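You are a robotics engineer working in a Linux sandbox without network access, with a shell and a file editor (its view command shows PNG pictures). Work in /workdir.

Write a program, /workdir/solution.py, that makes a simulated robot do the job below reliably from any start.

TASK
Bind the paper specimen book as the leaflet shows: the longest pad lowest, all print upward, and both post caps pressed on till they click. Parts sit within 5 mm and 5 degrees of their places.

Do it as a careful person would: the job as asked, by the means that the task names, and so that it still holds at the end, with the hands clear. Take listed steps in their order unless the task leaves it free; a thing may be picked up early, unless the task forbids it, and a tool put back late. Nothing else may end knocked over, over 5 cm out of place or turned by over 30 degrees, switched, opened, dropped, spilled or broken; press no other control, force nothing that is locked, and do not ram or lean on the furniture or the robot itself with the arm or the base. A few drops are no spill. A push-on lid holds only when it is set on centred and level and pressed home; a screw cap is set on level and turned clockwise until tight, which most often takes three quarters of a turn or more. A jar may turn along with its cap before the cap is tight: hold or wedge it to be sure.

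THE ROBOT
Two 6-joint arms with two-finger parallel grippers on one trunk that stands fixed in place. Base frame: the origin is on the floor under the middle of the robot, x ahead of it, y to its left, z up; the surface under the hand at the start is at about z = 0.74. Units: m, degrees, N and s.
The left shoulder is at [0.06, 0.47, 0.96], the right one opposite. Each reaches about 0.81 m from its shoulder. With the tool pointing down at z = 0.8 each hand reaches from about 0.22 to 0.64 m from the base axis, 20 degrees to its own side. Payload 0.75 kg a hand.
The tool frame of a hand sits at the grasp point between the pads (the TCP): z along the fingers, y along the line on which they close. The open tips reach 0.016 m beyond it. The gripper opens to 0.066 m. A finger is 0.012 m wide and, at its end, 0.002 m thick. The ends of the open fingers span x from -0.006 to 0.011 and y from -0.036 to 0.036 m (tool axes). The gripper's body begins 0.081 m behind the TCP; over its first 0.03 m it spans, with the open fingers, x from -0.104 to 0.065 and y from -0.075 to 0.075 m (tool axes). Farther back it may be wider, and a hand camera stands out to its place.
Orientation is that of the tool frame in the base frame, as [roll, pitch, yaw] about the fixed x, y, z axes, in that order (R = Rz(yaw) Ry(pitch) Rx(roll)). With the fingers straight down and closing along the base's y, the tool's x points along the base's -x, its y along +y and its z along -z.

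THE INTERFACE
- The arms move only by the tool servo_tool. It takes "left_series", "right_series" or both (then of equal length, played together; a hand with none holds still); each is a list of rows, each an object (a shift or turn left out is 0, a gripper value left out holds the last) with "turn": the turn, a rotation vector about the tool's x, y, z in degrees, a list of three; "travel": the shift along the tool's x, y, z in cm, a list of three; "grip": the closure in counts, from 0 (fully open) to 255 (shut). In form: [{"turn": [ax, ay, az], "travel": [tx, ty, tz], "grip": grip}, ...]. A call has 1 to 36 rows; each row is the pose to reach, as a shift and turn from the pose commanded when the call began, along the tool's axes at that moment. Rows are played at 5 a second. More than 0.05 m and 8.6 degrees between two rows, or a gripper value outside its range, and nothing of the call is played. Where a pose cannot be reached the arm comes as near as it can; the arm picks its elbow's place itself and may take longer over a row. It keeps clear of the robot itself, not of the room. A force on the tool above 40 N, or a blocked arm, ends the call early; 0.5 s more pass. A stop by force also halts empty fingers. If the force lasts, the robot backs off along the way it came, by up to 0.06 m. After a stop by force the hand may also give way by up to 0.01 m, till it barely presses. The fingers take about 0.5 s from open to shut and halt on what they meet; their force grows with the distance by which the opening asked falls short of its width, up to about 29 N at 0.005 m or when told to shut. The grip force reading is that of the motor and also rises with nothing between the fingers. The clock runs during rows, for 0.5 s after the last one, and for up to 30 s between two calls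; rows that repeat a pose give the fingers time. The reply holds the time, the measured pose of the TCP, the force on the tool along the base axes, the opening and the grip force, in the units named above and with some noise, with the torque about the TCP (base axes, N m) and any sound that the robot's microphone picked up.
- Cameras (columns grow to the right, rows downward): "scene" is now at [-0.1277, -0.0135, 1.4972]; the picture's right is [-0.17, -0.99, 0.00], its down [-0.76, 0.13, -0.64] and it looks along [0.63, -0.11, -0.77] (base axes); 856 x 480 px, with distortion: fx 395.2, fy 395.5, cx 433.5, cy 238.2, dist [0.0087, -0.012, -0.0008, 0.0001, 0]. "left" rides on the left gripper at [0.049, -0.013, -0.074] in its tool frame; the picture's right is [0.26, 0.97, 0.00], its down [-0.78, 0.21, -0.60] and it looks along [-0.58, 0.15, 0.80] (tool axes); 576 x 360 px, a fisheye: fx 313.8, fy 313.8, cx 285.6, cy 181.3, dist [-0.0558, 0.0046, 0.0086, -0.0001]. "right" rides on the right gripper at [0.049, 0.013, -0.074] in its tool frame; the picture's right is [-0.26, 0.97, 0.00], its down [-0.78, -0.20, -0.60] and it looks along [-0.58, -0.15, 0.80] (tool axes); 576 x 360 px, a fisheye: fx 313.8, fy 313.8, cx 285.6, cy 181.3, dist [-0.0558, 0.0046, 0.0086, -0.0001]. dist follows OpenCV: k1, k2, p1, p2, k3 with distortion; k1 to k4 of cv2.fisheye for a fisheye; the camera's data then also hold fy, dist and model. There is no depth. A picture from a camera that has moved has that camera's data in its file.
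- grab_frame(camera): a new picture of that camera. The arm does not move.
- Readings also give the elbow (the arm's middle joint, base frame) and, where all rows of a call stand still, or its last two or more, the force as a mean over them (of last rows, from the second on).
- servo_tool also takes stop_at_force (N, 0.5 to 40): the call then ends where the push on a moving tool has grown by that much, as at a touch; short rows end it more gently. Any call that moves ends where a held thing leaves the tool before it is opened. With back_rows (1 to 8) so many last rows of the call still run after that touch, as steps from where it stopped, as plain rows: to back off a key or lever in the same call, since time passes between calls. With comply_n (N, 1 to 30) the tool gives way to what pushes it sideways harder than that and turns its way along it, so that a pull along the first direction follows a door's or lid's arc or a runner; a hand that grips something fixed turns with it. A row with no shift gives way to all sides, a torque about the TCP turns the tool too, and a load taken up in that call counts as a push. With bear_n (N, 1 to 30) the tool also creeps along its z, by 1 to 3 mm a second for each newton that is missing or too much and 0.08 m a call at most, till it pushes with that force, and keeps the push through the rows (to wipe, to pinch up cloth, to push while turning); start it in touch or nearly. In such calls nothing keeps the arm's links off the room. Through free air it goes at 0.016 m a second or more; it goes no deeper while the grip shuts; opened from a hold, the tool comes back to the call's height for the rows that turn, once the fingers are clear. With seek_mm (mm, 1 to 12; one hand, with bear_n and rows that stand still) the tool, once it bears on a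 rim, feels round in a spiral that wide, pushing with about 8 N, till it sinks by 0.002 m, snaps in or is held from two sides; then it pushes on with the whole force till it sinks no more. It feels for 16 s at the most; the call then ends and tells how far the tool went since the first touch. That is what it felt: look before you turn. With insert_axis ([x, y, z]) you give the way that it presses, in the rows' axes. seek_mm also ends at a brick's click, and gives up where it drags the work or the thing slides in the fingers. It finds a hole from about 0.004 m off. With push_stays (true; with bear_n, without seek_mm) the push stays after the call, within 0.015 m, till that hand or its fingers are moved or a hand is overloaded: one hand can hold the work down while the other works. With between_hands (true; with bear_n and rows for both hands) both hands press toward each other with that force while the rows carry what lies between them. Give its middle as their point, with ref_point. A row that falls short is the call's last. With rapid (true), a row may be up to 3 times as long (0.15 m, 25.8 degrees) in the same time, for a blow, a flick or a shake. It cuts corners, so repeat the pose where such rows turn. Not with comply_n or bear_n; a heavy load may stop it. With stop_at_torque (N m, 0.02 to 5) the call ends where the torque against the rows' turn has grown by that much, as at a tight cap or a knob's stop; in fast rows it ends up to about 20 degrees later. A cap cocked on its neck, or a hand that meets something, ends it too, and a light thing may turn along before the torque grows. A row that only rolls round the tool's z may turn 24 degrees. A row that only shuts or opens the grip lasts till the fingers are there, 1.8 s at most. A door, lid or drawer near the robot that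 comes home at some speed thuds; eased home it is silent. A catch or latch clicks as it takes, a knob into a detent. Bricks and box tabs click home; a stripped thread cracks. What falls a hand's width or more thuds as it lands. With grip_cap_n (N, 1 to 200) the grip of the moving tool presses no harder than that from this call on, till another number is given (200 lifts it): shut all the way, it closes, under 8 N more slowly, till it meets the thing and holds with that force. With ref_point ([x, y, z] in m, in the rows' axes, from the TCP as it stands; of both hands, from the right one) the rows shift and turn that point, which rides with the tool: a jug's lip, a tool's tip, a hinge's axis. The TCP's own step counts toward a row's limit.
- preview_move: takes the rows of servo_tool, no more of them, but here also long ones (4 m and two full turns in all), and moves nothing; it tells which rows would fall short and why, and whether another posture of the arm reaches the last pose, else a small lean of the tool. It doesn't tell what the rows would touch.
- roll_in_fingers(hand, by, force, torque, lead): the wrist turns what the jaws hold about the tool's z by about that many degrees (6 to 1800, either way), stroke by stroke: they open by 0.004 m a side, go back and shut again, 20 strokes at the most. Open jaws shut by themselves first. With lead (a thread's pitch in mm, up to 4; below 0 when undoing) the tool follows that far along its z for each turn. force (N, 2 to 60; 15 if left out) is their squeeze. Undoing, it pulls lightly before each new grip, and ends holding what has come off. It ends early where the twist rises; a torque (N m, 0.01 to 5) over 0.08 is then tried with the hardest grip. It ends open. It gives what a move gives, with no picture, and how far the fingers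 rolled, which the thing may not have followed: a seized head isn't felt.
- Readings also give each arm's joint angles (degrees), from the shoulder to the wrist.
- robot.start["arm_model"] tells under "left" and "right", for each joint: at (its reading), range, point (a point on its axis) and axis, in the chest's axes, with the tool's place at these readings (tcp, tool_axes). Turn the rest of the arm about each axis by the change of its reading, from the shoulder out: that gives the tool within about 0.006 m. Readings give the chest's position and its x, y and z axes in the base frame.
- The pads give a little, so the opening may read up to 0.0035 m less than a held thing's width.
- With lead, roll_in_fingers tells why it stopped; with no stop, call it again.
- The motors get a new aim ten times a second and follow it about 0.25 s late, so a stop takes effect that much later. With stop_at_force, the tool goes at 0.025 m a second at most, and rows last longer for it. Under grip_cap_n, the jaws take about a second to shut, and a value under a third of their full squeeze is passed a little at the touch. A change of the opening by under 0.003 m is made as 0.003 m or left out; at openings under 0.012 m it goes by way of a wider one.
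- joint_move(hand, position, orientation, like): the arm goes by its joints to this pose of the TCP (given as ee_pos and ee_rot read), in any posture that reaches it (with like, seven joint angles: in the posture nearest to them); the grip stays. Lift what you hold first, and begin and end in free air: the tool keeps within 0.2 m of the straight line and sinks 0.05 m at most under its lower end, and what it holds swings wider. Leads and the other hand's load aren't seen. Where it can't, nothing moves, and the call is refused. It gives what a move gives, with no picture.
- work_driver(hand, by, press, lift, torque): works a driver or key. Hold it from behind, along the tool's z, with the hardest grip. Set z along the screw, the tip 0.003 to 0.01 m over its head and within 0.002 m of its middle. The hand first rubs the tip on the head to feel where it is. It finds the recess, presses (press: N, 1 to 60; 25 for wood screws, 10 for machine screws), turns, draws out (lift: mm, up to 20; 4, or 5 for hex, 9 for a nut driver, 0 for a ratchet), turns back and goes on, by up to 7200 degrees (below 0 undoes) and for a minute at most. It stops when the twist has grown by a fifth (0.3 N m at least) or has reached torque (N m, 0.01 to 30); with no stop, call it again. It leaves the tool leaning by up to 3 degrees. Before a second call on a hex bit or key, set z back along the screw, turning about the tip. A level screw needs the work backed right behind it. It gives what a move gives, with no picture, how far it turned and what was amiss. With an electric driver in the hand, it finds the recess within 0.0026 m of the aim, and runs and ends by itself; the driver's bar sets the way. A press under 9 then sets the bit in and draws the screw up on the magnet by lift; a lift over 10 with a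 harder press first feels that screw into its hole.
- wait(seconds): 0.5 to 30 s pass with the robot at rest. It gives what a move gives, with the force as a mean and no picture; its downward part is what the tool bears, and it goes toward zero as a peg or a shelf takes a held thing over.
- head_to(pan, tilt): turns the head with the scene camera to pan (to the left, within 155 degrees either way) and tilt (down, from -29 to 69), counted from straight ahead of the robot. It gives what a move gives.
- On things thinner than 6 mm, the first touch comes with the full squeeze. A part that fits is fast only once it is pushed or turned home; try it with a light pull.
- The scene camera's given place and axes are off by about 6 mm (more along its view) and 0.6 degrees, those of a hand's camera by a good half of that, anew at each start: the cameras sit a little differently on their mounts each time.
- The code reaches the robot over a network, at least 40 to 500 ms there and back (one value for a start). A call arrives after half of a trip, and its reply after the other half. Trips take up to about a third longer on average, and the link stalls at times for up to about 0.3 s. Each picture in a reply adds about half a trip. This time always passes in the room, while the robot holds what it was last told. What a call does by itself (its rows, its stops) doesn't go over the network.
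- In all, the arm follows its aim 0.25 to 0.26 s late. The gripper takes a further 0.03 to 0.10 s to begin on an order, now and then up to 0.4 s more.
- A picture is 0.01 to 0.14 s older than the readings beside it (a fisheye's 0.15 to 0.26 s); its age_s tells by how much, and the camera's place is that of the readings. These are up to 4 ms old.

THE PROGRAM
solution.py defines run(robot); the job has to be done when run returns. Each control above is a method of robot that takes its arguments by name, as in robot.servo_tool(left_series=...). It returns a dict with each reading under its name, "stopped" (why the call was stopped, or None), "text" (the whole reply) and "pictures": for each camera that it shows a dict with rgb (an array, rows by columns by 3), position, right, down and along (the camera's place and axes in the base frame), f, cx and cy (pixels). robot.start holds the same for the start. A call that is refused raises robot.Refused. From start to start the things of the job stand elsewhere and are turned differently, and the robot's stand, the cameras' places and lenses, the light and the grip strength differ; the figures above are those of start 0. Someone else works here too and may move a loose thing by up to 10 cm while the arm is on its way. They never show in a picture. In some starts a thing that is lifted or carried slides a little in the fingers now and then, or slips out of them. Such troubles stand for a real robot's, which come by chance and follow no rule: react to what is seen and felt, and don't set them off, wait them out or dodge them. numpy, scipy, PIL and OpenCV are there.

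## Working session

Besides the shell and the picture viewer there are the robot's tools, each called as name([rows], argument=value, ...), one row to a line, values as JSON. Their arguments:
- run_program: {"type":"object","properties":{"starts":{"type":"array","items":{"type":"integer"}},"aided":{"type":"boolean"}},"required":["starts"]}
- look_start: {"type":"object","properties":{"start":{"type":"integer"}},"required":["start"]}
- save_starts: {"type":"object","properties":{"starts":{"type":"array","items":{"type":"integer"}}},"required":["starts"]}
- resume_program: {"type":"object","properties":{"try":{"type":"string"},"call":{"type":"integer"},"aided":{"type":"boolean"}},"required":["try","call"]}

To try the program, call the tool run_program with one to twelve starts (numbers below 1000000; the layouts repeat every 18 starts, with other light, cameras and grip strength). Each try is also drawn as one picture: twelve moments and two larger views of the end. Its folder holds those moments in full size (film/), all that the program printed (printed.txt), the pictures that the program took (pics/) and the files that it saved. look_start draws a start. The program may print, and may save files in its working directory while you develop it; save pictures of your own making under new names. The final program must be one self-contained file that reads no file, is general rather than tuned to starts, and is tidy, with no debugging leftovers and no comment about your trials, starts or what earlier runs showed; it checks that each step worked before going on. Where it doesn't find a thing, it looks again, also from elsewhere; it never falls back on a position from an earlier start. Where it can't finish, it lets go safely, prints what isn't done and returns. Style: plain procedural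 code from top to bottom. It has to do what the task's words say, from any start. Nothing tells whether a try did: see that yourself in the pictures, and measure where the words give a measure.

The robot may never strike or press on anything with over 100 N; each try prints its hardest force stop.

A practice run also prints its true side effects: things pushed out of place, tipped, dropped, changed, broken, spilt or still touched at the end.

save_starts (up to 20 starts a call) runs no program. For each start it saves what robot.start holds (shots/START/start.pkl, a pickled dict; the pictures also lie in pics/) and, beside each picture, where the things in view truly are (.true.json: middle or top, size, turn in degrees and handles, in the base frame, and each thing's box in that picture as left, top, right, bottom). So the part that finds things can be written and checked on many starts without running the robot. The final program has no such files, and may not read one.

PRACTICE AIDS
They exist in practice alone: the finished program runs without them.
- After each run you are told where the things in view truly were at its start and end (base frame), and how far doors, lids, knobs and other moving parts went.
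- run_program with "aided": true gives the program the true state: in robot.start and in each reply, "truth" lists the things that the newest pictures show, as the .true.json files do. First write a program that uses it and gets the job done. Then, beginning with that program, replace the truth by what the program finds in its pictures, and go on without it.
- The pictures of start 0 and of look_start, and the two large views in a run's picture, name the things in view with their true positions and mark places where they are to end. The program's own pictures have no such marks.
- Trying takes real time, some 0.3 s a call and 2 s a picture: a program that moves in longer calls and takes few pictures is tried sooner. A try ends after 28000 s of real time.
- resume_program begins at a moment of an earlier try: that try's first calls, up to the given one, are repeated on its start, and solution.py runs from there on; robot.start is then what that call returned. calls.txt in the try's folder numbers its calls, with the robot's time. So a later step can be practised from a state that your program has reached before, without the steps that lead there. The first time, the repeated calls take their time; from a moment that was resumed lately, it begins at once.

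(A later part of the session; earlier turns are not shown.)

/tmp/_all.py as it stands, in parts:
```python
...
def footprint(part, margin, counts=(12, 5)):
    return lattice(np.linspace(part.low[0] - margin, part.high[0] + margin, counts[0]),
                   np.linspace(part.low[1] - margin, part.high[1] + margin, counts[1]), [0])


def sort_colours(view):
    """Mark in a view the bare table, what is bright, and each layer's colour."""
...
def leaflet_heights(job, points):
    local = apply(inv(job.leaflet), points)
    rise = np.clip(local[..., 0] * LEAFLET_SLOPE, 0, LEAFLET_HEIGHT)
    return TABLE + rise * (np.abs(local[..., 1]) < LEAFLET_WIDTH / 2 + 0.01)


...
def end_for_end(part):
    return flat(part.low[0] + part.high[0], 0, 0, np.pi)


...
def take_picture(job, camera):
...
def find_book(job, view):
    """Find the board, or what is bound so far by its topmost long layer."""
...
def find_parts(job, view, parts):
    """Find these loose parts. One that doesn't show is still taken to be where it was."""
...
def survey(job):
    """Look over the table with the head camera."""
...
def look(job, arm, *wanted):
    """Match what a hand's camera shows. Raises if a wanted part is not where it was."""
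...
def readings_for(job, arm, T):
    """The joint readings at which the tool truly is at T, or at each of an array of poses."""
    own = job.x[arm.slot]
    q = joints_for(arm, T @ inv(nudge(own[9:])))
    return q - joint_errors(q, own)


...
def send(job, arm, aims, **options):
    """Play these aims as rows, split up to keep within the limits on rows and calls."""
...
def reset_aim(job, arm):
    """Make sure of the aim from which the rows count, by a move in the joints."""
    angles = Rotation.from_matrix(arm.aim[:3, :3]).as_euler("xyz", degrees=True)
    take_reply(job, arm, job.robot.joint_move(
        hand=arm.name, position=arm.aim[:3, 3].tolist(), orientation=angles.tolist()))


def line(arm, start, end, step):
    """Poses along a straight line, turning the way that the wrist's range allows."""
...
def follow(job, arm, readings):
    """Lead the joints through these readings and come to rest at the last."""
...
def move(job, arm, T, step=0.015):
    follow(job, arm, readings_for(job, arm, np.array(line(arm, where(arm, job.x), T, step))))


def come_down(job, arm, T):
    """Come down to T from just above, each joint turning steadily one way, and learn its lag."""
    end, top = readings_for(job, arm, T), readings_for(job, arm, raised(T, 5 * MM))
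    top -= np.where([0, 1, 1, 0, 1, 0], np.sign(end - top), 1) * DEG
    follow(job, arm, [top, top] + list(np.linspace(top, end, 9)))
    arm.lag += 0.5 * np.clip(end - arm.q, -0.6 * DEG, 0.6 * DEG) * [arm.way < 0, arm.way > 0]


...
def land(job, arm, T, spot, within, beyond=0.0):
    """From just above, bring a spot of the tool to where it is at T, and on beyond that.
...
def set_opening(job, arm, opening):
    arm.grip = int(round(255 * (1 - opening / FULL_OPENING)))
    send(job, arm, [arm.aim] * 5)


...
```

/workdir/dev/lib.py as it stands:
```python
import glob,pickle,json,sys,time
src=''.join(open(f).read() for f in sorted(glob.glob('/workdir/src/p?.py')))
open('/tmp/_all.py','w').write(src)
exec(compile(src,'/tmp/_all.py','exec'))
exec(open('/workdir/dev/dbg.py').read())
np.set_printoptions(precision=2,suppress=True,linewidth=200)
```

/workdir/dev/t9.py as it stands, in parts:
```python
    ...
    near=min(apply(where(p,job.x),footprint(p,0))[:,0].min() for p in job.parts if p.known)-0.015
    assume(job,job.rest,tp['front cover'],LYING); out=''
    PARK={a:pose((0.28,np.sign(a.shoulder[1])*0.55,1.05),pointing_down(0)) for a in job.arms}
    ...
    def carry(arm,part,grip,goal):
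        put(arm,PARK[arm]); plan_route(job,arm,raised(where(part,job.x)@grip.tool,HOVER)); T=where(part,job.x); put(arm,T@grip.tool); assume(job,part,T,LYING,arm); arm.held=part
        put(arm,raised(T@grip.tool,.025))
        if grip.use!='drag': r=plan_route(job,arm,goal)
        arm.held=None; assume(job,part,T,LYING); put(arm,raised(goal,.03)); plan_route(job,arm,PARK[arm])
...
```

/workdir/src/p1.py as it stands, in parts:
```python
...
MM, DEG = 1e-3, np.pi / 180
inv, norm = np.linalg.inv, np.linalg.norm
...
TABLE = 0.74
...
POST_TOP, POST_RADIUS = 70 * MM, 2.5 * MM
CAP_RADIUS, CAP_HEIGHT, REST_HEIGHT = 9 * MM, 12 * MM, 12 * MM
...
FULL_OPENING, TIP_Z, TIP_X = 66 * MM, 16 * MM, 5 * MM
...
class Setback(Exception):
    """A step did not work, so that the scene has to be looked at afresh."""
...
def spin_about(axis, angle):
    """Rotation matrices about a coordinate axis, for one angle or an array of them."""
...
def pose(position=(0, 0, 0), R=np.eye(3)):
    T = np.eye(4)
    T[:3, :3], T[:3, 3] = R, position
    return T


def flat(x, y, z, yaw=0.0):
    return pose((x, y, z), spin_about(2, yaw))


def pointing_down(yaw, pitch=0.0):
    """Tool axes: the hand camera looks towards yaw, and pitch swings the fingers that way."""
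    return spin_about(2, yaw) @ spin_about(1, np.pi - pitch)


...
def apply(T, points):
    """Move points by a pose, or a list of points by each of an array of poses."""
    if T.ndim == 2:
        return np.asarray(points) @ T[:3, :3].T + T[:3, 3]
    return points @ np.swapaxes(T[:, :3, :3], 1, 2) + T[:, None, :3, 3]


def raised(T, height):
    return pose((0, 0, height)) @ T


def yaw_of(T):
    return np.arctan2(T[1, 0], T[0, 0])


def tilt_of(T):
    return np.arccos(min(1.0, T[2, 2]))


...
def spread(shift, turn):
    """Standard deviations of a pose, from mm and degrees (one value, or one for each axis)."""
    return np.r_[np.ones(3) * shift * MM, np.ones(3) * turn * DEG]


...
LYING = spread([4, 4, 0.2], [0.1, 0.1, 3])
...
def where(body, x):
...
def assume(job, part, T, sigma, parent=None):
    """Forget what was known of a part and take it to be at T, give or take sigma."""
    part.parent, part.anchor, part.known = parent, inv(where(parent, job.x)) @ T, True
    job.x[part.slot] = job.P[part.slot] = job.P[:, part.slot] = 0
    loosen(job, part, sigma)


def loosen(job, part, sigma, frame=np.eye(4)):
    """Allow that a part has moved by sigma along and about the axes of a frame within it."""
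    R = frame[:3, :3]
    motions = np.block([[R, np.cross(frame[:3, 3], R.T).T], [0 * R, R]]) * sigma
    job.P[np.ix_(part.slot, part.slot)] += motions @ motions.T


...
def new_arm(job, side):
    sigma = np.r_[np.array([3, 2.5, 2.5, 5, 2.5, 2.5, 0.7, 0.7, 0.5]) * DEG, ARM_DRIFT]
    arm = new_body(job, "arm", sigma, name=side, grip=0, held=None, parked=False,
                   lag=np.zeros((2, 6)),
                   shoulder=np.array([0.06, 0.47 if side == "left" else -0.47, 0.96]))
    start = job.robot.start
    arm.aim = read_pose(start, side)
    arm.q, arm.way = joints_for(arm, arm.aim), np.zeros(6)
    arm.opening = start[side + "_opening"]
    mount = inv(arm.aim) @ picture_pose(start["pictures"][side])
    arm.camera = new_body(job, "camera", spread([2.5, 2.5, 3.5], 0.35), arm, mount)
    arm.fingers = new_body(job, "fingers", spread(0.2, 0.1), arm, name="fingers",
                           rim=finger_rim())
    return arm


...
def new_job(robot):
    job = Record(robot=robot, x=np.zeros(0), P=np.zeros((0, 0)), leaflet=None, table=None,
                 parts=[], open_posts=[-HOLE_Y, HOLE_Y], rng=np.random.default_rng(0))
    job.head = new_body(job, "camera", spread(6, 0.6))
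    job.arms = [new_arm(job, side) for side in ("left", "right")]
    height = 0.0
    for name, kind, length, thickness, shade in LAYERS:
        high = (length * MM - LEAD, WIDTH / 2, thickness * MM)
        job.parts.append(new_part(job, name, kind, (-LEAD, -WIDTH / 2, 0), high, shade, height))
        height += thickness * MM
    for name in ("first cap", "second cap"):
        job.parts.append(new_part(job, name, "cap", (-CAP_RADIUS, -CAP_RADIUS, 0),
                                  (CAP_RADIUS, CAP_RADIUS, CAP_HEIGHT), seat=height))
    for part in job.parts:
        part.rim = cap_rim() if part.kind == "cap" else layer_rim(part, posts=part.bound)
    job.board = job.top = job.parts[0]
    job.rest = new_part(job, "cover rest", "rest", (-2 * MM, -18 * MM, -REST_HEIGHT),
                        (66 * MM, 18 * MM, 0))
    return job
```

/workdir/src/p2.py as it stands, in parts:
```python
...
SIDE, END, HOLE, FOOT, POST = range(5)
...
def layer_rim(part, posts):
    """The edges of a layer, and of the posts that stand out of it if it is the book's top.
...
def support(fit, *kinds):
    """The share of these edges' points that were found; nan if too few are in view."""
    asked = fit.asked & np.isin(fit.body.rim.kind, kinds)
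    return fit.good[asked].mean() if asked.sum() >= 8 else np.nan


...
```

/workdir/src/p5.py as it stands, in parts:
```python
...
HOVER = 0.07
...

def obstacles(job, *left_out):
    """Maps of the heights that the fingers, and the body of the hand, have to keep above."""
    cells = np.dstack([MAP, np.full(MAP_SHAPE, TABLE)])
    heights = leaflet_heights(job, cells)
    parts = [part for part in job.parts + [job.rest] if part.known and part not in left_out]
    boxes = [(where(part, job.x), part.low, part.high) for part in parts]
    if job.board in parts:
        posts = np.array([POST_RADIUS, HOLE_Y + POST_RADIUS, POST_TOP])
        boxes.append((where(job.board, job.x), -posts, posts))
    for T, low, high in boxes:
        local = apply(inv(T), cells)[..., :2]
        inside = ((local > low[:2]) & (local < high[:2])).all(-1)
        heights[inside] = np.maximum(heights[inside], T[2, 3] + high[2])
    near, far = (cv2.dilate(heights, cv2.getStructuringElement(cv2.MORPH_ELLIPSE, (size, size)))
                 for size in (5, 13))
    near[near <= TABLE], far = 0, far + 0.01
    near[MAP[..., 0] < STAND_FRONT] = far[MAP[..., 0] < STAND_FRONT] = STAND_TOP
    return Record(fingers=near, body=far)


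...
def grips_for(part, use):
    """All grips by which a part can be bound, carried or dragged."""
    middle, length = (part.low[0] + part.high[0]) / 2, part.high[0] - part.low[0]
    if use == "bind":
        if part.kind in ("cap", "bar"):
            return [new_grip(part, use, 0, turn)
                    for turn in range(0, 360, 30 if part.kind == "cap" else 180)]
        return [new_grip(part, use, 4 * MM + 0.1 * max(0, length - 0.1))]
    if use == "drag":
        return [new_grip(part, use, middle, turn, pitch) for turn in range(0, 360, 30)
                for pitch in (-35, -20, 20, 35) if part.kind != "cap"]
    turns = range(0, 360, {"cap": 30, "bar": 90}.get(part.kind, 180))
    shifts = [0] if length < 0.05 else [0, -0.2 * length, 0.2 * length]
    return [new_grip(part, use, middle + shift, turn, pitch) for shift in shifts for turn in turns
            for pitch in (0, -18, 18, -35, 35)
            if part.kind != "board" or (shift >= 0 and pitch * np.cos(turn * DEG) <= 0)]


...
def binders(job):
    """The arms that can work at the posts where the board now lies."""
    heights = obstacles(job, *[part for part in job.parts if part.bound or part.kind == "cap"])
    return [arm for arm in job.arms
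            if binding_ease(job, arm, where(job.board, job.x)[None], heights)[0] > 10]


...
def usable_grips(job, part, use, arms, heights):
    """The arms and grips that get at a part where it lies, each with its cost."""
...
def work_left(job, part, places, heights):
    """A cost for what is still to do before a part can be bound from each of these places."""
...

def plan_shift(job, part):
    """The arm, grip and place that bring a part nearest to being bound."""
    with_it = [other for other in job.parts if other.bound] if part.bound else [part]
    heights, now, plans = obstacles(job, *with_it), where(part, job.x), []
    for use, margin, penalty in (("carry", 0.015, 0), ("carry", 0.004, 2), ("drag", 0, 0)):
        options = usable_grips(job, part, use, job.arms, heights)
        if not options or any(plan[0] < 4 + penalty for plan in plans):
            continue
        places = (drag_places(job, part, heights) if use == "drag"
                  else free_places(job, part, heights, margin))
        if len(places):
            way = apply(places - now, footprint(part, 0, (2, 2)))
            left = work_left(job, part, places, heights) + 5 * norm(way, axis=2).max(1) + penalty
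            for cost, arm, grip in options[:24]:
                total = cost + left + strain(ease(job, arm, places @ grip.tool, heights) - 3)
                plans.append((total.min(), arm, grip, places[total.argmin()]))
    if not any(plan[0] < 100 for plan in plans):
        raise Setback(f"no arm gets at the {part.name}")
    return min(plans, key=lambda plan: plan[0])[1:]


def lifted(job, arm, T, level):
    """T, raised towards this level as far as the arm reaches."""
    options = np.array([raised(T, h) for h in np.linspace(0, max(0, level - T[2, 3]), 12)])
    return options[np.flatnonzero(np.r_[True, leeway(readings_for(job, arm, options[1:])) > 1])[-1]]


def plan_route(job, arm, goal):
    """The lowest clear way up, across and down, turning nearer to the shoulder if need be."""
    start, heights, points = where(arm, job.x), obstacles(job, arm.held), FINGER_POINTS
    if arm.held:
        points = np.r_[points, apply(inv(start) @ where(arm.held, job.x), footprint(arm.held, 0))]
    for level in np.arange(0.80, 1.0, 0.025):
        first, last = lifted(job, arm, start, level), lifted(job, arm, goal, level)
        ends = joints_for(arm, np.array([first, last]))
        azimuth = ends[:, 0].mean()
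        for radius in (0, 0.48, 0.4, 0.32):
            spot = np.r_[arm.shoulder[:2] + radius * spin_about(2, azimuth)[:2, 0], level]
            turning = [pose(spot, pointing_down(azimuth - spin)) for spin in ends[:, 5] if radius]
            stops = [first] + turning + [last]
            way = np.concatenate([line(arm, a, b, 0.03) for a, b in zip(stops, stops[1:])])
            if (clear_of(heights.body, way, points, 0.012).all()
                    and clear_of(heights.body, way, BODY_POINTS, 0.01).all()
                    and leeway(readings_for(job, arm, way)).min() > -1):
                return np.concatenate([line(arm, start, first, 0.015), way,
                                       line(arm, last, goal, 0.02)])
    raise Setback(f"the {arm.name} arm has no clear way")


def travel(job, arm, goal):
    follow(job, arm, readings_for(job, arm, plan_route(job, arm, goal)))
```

```bash
cd /workdir; python - <<'E'
p='/workdir/src/p5.py'; s=open(p).read()
s=s.replace('''def obstacles(job, *left_out):
    """Maps of the heights that the fingers, and the body of the hand, have to keep above."""
    cells = np.dstack([MAP, np.full(MAP_SHAPE, TABLE)])
    heights = leaflet_heights(job, cells)
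    parts = [part for part in job.parts + [job.rest] if part.known and part not in left_out]
    boxes = [(where(part, job.x), part.low, part.high) for part in parts]
''','''def obstacles(job, left_out=(), as_bound=()):
    """Maps of the heights that the fingers, and the body of the hand, have to keep above."""
    cells = np.dstack([MAP, np.full(MAP_SHAPE, TABLE)])
    heights = leaflet_heights(job, cells)
    parts = [part for part in job.parts + [job.rest] if part.known and part not in left_out]
    boxes = [(raised(where(job.board, job.x), part.seat) if part in as_bound
              else where(part, job.x), part.low, part.high) for part in parts]
''').replace('''obstacles(job, *[part for part in job.parts if part.bound or part.kind == "cap"])''','''obstacles(job, job.parts + [job.rest])''').replace("obstacles(job, *with_it)","obstacles(job, with_it)").replace("obstacles(job, arm.held)","obstacles(job, [arm.held])")
s=s.replace('''if part.kind != "cap"]
    turns''','''if part.kind not in ("cap", "cover")]
    turns''')
s=s.replace('''    with_it = [other for other in job.parts if other.bound] if part.bound else [part]
    heights, now, plans = obstacles(job, with_it), where(part, job.x), []
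''','''    heights, now, plans = obstacles(job, going_with(job, part)), where(part, job.x), []
''').replace('''def plan_shift(job, part):
    """The arm, grip and place that bring a part nearest to being bound."""''','''def going_with(job, part):
    """What does not count as an obstacle when this part is taken."""
    if part.bound:
        return [other for other in job.parts if other.bound]
    return [part]


def plan_shift(job, part, aside=False):
    """The cost, arm, grip and place of the move that brings a part nearest to being bound.

    A part that is put aside keeps out of the middle, where things go from arm to arm.
    """''').replace('''norm(way, axis=2).max(1) + penalty
''','''norm(way, axis=2).max(1) + penalty
            off_middle = np.abs(apply(places, footprint(part, 0, (5, 2)))[..., 1]).min(1)
            left += aside * 150 * np.maximum(0, 0.16 - off_middle)
''').replace('''    if not any(plan[0] < 100 for plan in plans):
        raise Setback(f"no arm gets at the {part.name}")
    return min(plans, key=lambda plan: plan[0])[1:]
''','''    return min([plan for plan in plans if plan[0] < 100], key=lambda plan: plan[0], default=None)


def plan_step(job):
    """The next thing to do: a part, an arm, a grip, and a place for it unless it is bound."""
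    loose = [part for part in job.parts if not part.bound and part.known]
    part = loose[0] if binders(job) else job.board
    for later in loose[1:] if part is not job.board else ():
        in_turn = obstacles(job, [later], job.parts[:job.parts.index(later)])
        if not usable_grips(job, later, "carry", job.arms, in_turn) and (
                usable_grips(job, later, "carry", job.arms, obstacles(job, [later]))):
            plan = plan_shift(job, later, aside=True)
            if plan:
                return (later,) + plan[1:]
    heights = obstacles(job, going_with(job, part))
    if part is not job.board:
        for _, arm, grip in usable_grips(job, part, "bind", binders(job), heights):
            return part, arm, grip, None
    plan = plan_shift(job, part)
    if plan and work_left(job, part, plan[3][None], heights)[0] < max(
            9, work_left(job, part, where(part, job.x)[None], heights)[0] - 1):
        return (part,) + plan[1:]
    target = (where(part, job.x)[:3, 3] + (0.35, 0, TABLE)) / 2 if plan is None else (0.35, 0, 0)
    for other in sorted(loose, key=lambda other: norm(where(other, job.x)[:3, 3] - target)):
        clearing = other is not part and other.kind != "cover" and plan_shift(job, other, True)
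        if clearing and norm(clearing[3][:3, 3] - where(other, job.x)[:3, 3]) > 0.08:
            return (other,) + clearing[1:]
    raise Setback(f"no arm gets at the {part.name}")
''')
open(p,'w').write(s)
p='/workdir/dev/t9.py'; s=open(p).read()
a=s.index("    try:\n      for part")
s=s[:a]+'''    try:
      for k in range(30):
            if all(p.bound or not p.known for p in job.parts): break
            job.table=(cv2.dilate(obstacles(job).fingers,np.ones((5,5)))==0)&(MAP[...,0]>max(near,.235))
            part,arm,g,T=plan_step(job)
            if T is None:
                G=flat(0,0,0,-g.turn)@g.tool; carry(arm,part,g,where(job.board,job.x)@pose((.01,0,.09))@G); assume(job,part,where(job.board,job.x)@pose((0,0,part.seat)),LYING); part.bound=True; out+=' '+arm.name[0].upper(); continue
            d=norm((T-where(part,job.x))[:2,3]); dy=yaw_of(inv(T)@where(part,job.x))/DEG
            out+=f" {part.name[:3]}.{arm.name[0]}{'D' if g.use=='drag' else ''}{g.key[3] or ''}"+(f'({d*100:.0f}cm,{dy:.0f})' if part is job.board else '')
            carry(arm,part,g,raised(T@g.tool,.025)); assume(job,part,T,LYING)
            if part.kind=='cover': job.rest.known=True
      else: out+=' STUCK'
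    except Setback as e: out+=f' !!{part.name}: {e}'
    print(s,f'{time.time()-t0:.0f}s',out,flush=True)
'''
s=s.replace("assume(job,job.rest,tp['front cover'],LYING);","assume(job,job.rest,tp['front cover'],LYING); job.rest.known=False;")
open(p,'w').write(s)
E
cat > src/p6.py <<'E'
# ---------------------------------------------------------------- handling the parts

def park(job, arm):
    """Take a hand out of the head camera's view."""
    if not arm.parked:
        T = pose((0.28, np.sign(arm.shoulder[1]) * 0.55, 1.05), pointing_down(0))
        if job.leaflet is None:
            move(job, arm, T, 0.03)
        else:
            travel(job, arm, T)
        reset_aim(job, arm)
        arm.parked = True


def go_to_lookout(job, arm, radius, inward, turn):
    """Hold the hand's camera high over the table, this many degrees towards the middle."""
    azimuth = -np.sign(arm.shoulder[1]) * inward * DEG
    spot = np.r_[arm.shoulder[:2] + radius * spin_about(2, azimuth)[:2, 0], 0.92]
    travel(job, arm, pose(spot, pointing_down(azimuth * (1 - turn), -15 * DEG)))


def calibrate(job, arm):
    """Learn the errors of an arm from the parts, before it goes near to any."""
    matches = 0
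    for radius, inward, turn in ((0.42, 35, 0), (0.44, 55, 2), (0.48, 45, 1), (0.4, 10, -3)):
        if matches < 8:
            go_to_lookout(job, arm, radius, inward, turn)
            matches += len(look(job, arm))
    if matches < 3:
        raise Setback(f"the {arm.name} hand's camera makes out no parts")
    arm.calibrated = True


def search(job, part):
    """Look for a part with the hands' cameras."""
    for arm in job.arms:
        for radius, inward in ((0.45, 55), (0.52, 30), (0.45, 0), (0.33, 35)):
            go_to_lookout(job, arm, radius, inward, 0)
            view = take_picture(job, arm.camera)
            sort_colours(view)
            if part is job.board:
                find_book(job, view)
            else:
                find_parts(job, view, [part])
            if part.known:
                return
        park(job, arm)
    raise Setback(f"the {part.name} is nowhere to be seen")


def allow_slip(job, arm, shift, turn):
    """The held part may have slid between the fingers, and turned about the line through them."""
    frame = inv(where(arm.held, job.x)) @ where(arm, job.x) @ pose(FINGERTIPS - (0, 0, 3 * MM))
    loosen(job, arm.held, spread(np.array([1, 0.2, 1]) * shift, np.array([0.15, 1, 0.15]) * turn),
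           frame)


def tool_for(job, arm, T):
    """The tool pose that puts the held part at T."""
    return T @ inv(where(arm.held, job.x)) @ where(arm, job.x)


def rise(job, arm, height):
    now = where(arm, job.x)
    move(job, arm, lifted(job, arm, now, now[2, 3] + height), 0.01)


def reach_for(job, arm, part, grip):
    """Look a part over on the way down, and stop with the fingertips just above their place."""
    shown = job.top if part.bound else part
    part.tries[arm.name, grip.key] += 1
    travel(job, arm, raised(where(part, job.x) @ grip.tool, HOVER))
    try:
        look(job, arm, shown)
    except Setback:
        part.known = False
        raise
    move(job, arm, raised(where(part, job.x) @ grip.tool, 0.022))
    fit = look(job, arm, shown)[shown]
    if grip.use == "bind" and part.kind != "bar" and support(fit, HOLE) < 0.2:
        assume(job, part, where(part, job.x) @ end_for_end(part), LYING)
        raise Setback(f"the {part.name} lies the other way round")
    move(job, arm, raised(where(part, job.x) @ grip.tool, 0.016))
    move(job, arm, raised(where(part, job.x) @ grip.tool, 0.006), 0.003)


def take(job, arm, part, grip):
    reach_for(job, arm, part, grip)
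    land(job, arm, where(part, job.x) @ grip.tool, FINGERTIPS, 1.5 * MM)
    set_opening(job, arm, 0)
    if abs(arm.opening - grip.width + 1 * MM) > 3 * MM:
        raise Setback(f"the fingers missed the {part.name}")
    arm.held, arm.width, part.origin = part, grip.width, where(part, job.x)
    if part.kind == "cover" and part.origin[2, 3] > TABLE + REST_HEIGHT / 2:
        assume(job, job.rest, part.origin, LYING)
    alike = flat(0, 0, 0, grip.turn * (grip.use == "bind"))
    assume(job, part, part.origin @ alike, spread([1.5, 1.5, 0.5], [0.5, 0.5, 1.5]), arm)
    if part.kind == "cap":
        centred = where(arm, job.x) @ inv(grip.tool)
        centred[2, 3] = part.origin[2, 3]
        assume(job, part, centred @ alike, spread([1.5, 0.3, 0.3], 0.5), arm)
    rise(job, arm, 0.03)
    allow_slip(job, arm, 0.5, 3)
    look(job, arm, job.top if part.bound else part)


def let_go(job, arm, opening=FULL_OPENING):
    part, arm.held = arm.held, None
    assume(job, part, where(part, job.x), LYING)
    set_opening(job, arm, opening)


def put_down(job, arm, T):
    part = arm.held
    travel(job, arm, tool_for(job, arm, raised(T, 0.025)))
    allow_slip(job, arm, 1, 4)
    look(job, arm, job.top if part.bound else part)
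    move(job, arm, tool_for(job, arm, raised(T, 0.006)), 0.005)
    land(job, arm, tool_for(job, arm, T), FINGERTIPS, 3 * MM)
    let_go(job, arm)
    assume(job, part, T, LYING)
    rise(job, arm, 0.04)


def drag(job, arm, part, grip, T):
    """Press two fingertips on a part and slide it over the table."""
    reach_for(job, arm, part, grip)
    set_opening(job, arm, 0.012 if part.kind == "bar" else 0.028)
    press = raised(where(part, job.x) @ grip.tool, -6 * MM)
    move(job, arm, press, 0.003)
    poses = line(arm, press, raised(T @ grip.tool, -6 * MM), 0.006)
    follow(job, arm, readings_for(job, arm, np.array(poses)))
    assume(job, part, T, LYING)
    rise(job, arm, 0.04)
    set_opening(job, arm, FULL_OPENING)


# ---------------------------------------------------------------- binding

def in_book(job, part):
    return inv(where(job.board, job.x)) @ where(part, job.x)


def over_posts(job, arm, side, back, height):
    return tool_for(job, arm, where(job.board, job.x) @ pose((back, side, height)))


def look_at_both(job, arm, looseness):
    allow_slip(job, arm, looseness, 3 * looseness)
    loosen(job, job.board, spread([1, 1, 0], [0, 0, 1]) * looseness)
    look(job, arm, arm.held, job.top)
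    if tilt_of(inv(where(arm, job.x) @ pose(R=pointing_down(0)))
               @ where(arm.held, job.x)) > 16 * DEG:
        raise Setback(f"the {arm.held.name} has slipped in the fingers")


def enter_posts(job, arm, side):
    """Get the held part's holes over the tips of the posts."""
    part = arm.held
    travel(job, arm, over_posts(job, arm, side, 0.01, POST_TOP + 0.02))
    for _ in range(6):
        look_at_both(job, arm, 2)
        come_down(job, arm, over_posts(job, arm, side, 0, POST_TOP + 5 * MM))
        look_at_both(job, arm, 0.2)
        holes = (inv(where(arm, job.x)) @ where(part, job.x))[:3, 3]
        land(job, arm, over_posts(job, arm, side, 0, POST_TOP), holes, 0.4 * MM, 5 * MM)
        look_at_both(job, arm, 1.5)
        if in_book(job, part)[2, 3] < POST_TOP - 2.5 * MM:
            return
        rise(job, arm, 0.012)
        move(job, arm, over_posts(job, arm, side, 0.01, POST_TOP + 0.02))
    raise Setback(f"the {part.name} does not go on the posts")


def add_to_book(job, part, side=0.0):
    part.bound = True
    assume(job, part, where(job.board, job.x) @ pose((0, side, part.seat)),
           spread([0.2, 0.2, 0.2], [0.1, 0.1, 0.7]), job.board)


def thread(job, arm):
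    """Lower the held layer down the posts on to the book, and let go of it."""
    part = arm.held
    enter_posts(job, arm, 0)
    for _ in range(4):
        tips = apply(inv(where(part, job.x)) @ where(arm, job.x), FINGERTIPS)
        height = part.seat + max(0, 0.5 * MM - tips[2])
        move(job, arm, over_posts(job, arm, 0, 0, height), 0.004)
        look_at_both(job, arm, 1.5)
        if in_book(job, part)[2, 3] < height + 2.5 * MM:
            break
    else:
        raise Setback(f"the {part.name} sticks on the posts")
    let_go(job, arm)
    add_to_book(job, part)
    job.top.rim, part.rim = layer_rim(job.top, posts=False), layer_rim(part, posts=True)
    job.top = part
    rise(job, arm, POST_TOP + 0.02 - part.seat)
    loosen(job, job.board, spread([1, 1, 0], [0, 0, 1]))
    loosen(job, part, spread([0, 0, 2], [1, 2, 1]))
    look(job, arm, part)
    if abs(in_book(job, part)[2, 3] - part.seat) > 2.5 * MM or tilt_of(in_book(job, part)) > 3 * DEG:
        raise Setback(f"the {part.name} does not lie flat")


def press_cap(job, arm):
    """Press the held cap on to a free post until it clicks."""
    cap, side = arm.held, job.open_posts[0]
    enter_posts(job, arm, side)
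    for force in (8, 16, 24, 30):
        send(job, arm, [arm.aim] * 12, bear_n=force)
        if "click" in arm.reply["text"]:
            break
    else:
        raise Setback(f"the {cap.name} does not click")
    let_go(job, arm, 0.03)
    add_to_book(job, cap, job.open_posts.pop(0))
    rise(job, arm, 0.04)
    reset_aim(job, arm)
    set_opening(job, arm, FULL_OPENING)


# ---------------------------------------------------------------- the job

def recover(job, arm):
    """Put back what a hand holds, open it and lift it."""
    try:
        if arm.held and arm.opening > arm.width - 5 * MM:
            rise(job, arm, max(0.02, TABLE + POST_TOP + 0.02 - where(arm.held, job.x)[2, 3]))
            reset_aim(job, arm)
            put_down(job, arm, arm.held.origin)
    except Setback as setback:
        print("While putting back:", setback)
    if arm.held:
        part = arm.held
        let_go(job, arm)
        part.known = False
    if not arm.parked:
        set_opening(job, arm, FULL_OPENING)
        rise(job, arm, 0.06)
        reset_aim(job, arm)


def next_step(job):
    for arm in job.arms:
        park(job, arm)
    survey(job)
    for arm in job.arms:
        if not arm.calibrated:
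            return calibrate(job, arm)
    for part in (job.board, next(part for part in job.parts if not part.bound)):
        if not part.known:
            search(job, part)
            for arm in job.arms:
                park(job, arm)
    part, arm, grip, place = plan_step(job)
    if grip.use == "drag":
        return drag(job, arm, part, grip, place)
    take(job, arm, part, grip)
    if grip.use == "carry":
        place[2, 3] = TABLE
        put_down(job, arm, place)
        part.tries.clear()
    elif part.kind == "cap":
        press_cap(job, arm)
    else:
        thread(job, arm)


def run(robot):
    job = new_job(robot)
    robot.head_to(pan=0, tilt=50)
    setbacks = 0
    for _ in range(80):
        if all(part.bound for part in job.parts) or setbacks > 12:
            break
        try:
            next_step(job)
        except Setback as setback:
            print("Setback:", setback)
            setbacks += 1
            for arm in job.arms:
                recover(job, arm)
    for arm in job.arms:
        park(job, arm)
    missing = [part.name for part in job.parts if not part.bound]
    print("Not bound: " + ", ".join(missing) if missing else "The book is bound.")
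E
sed -i 's/grip=0, held=None, parked=False,/grip=0, held=None, parked=False,\n                   calibrated=False,/' src/p1.py
(python dev/t9.py "range(9)" 0 > /tmp/a.txt 2>&1 &  python dev/t9.py "range(9,18)" 0 > /tmp/b.txt 2>&1; wait); cat /tmp/a.txt /tmp/b.txt
```

```text
0 23s  R pin.l R blu.r R yel.l-35 R ora.l R R R R R R
1 30s  spi.l-35 gre.r L L blu.rD-35 blu.r L L L whi.r L L L fir.r-18 L sec.l-35 L
2 41s  bac.rD-35(9cm,-0) bac.l-35(42cm,25) gre.r-35 gre.l-35 L L blu.rD-20 blu.r-35 blu.l-35 L yel.lD-35 yel.l L L whi.r-35 whi.l-18 L fro.l-35 L L fir.r-18 L sec.r-18 L
3 14s  L L blu.r-18 L L L L L spi.r L L L
4 22s  gre.r-18 R pin.r-18 R blu.r R yel.l-35 R ora.l R whi.r-18 R R R R R
5 16s  R pin.l R R yel.l-18 R ora.r R R R R R R
6 15s  L L blu.r L L L whi.r L L L fir.r L L
7 20s  gre.rD-20 L L blu.r blu.l-35 L L L whi.l-35 L L L fir.l-18 L L
8 14s  R R R yel.l-18 R ora.l R R R spi.r-18 R R R
9 21s  L L blu.r-18 L L L L L spi.r L fir.r L sec.l-18 L
10 22s  L L blu.r-18 L L L whi.r L L L fir.l-18 L sec.l-18 L
11 20s  gre.r L L blu.r-18 L L L whi.r L L L L L
12 19s  L L blu.r-35 L L L whi.l-18 L L L L sec.r L
13 21s  spi.l-35 gre.r L L blu.r-35 L L L whi.r-18 L L L fir.r-18 L L
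14 23s  gre.r blu.l gre.r L L L L ora.l-18 L L L L L sec.r L
15 22s  fro.l-18 gre.r L L blu.l-35 L L L whi.r L L spi.l18 L L sec.r L
16 21s  bac.r-35(32cm,-68) R pin.l-35 R R yel.lD-20 yel.l-35 R ora.l-35 R R fro.r-18 R R R sec.r-18 R
17 20s  bac.l35(41cm,29) gre.r L L blu.r18 L L L whi.r L L L fir.r-35 L sec.r L
```

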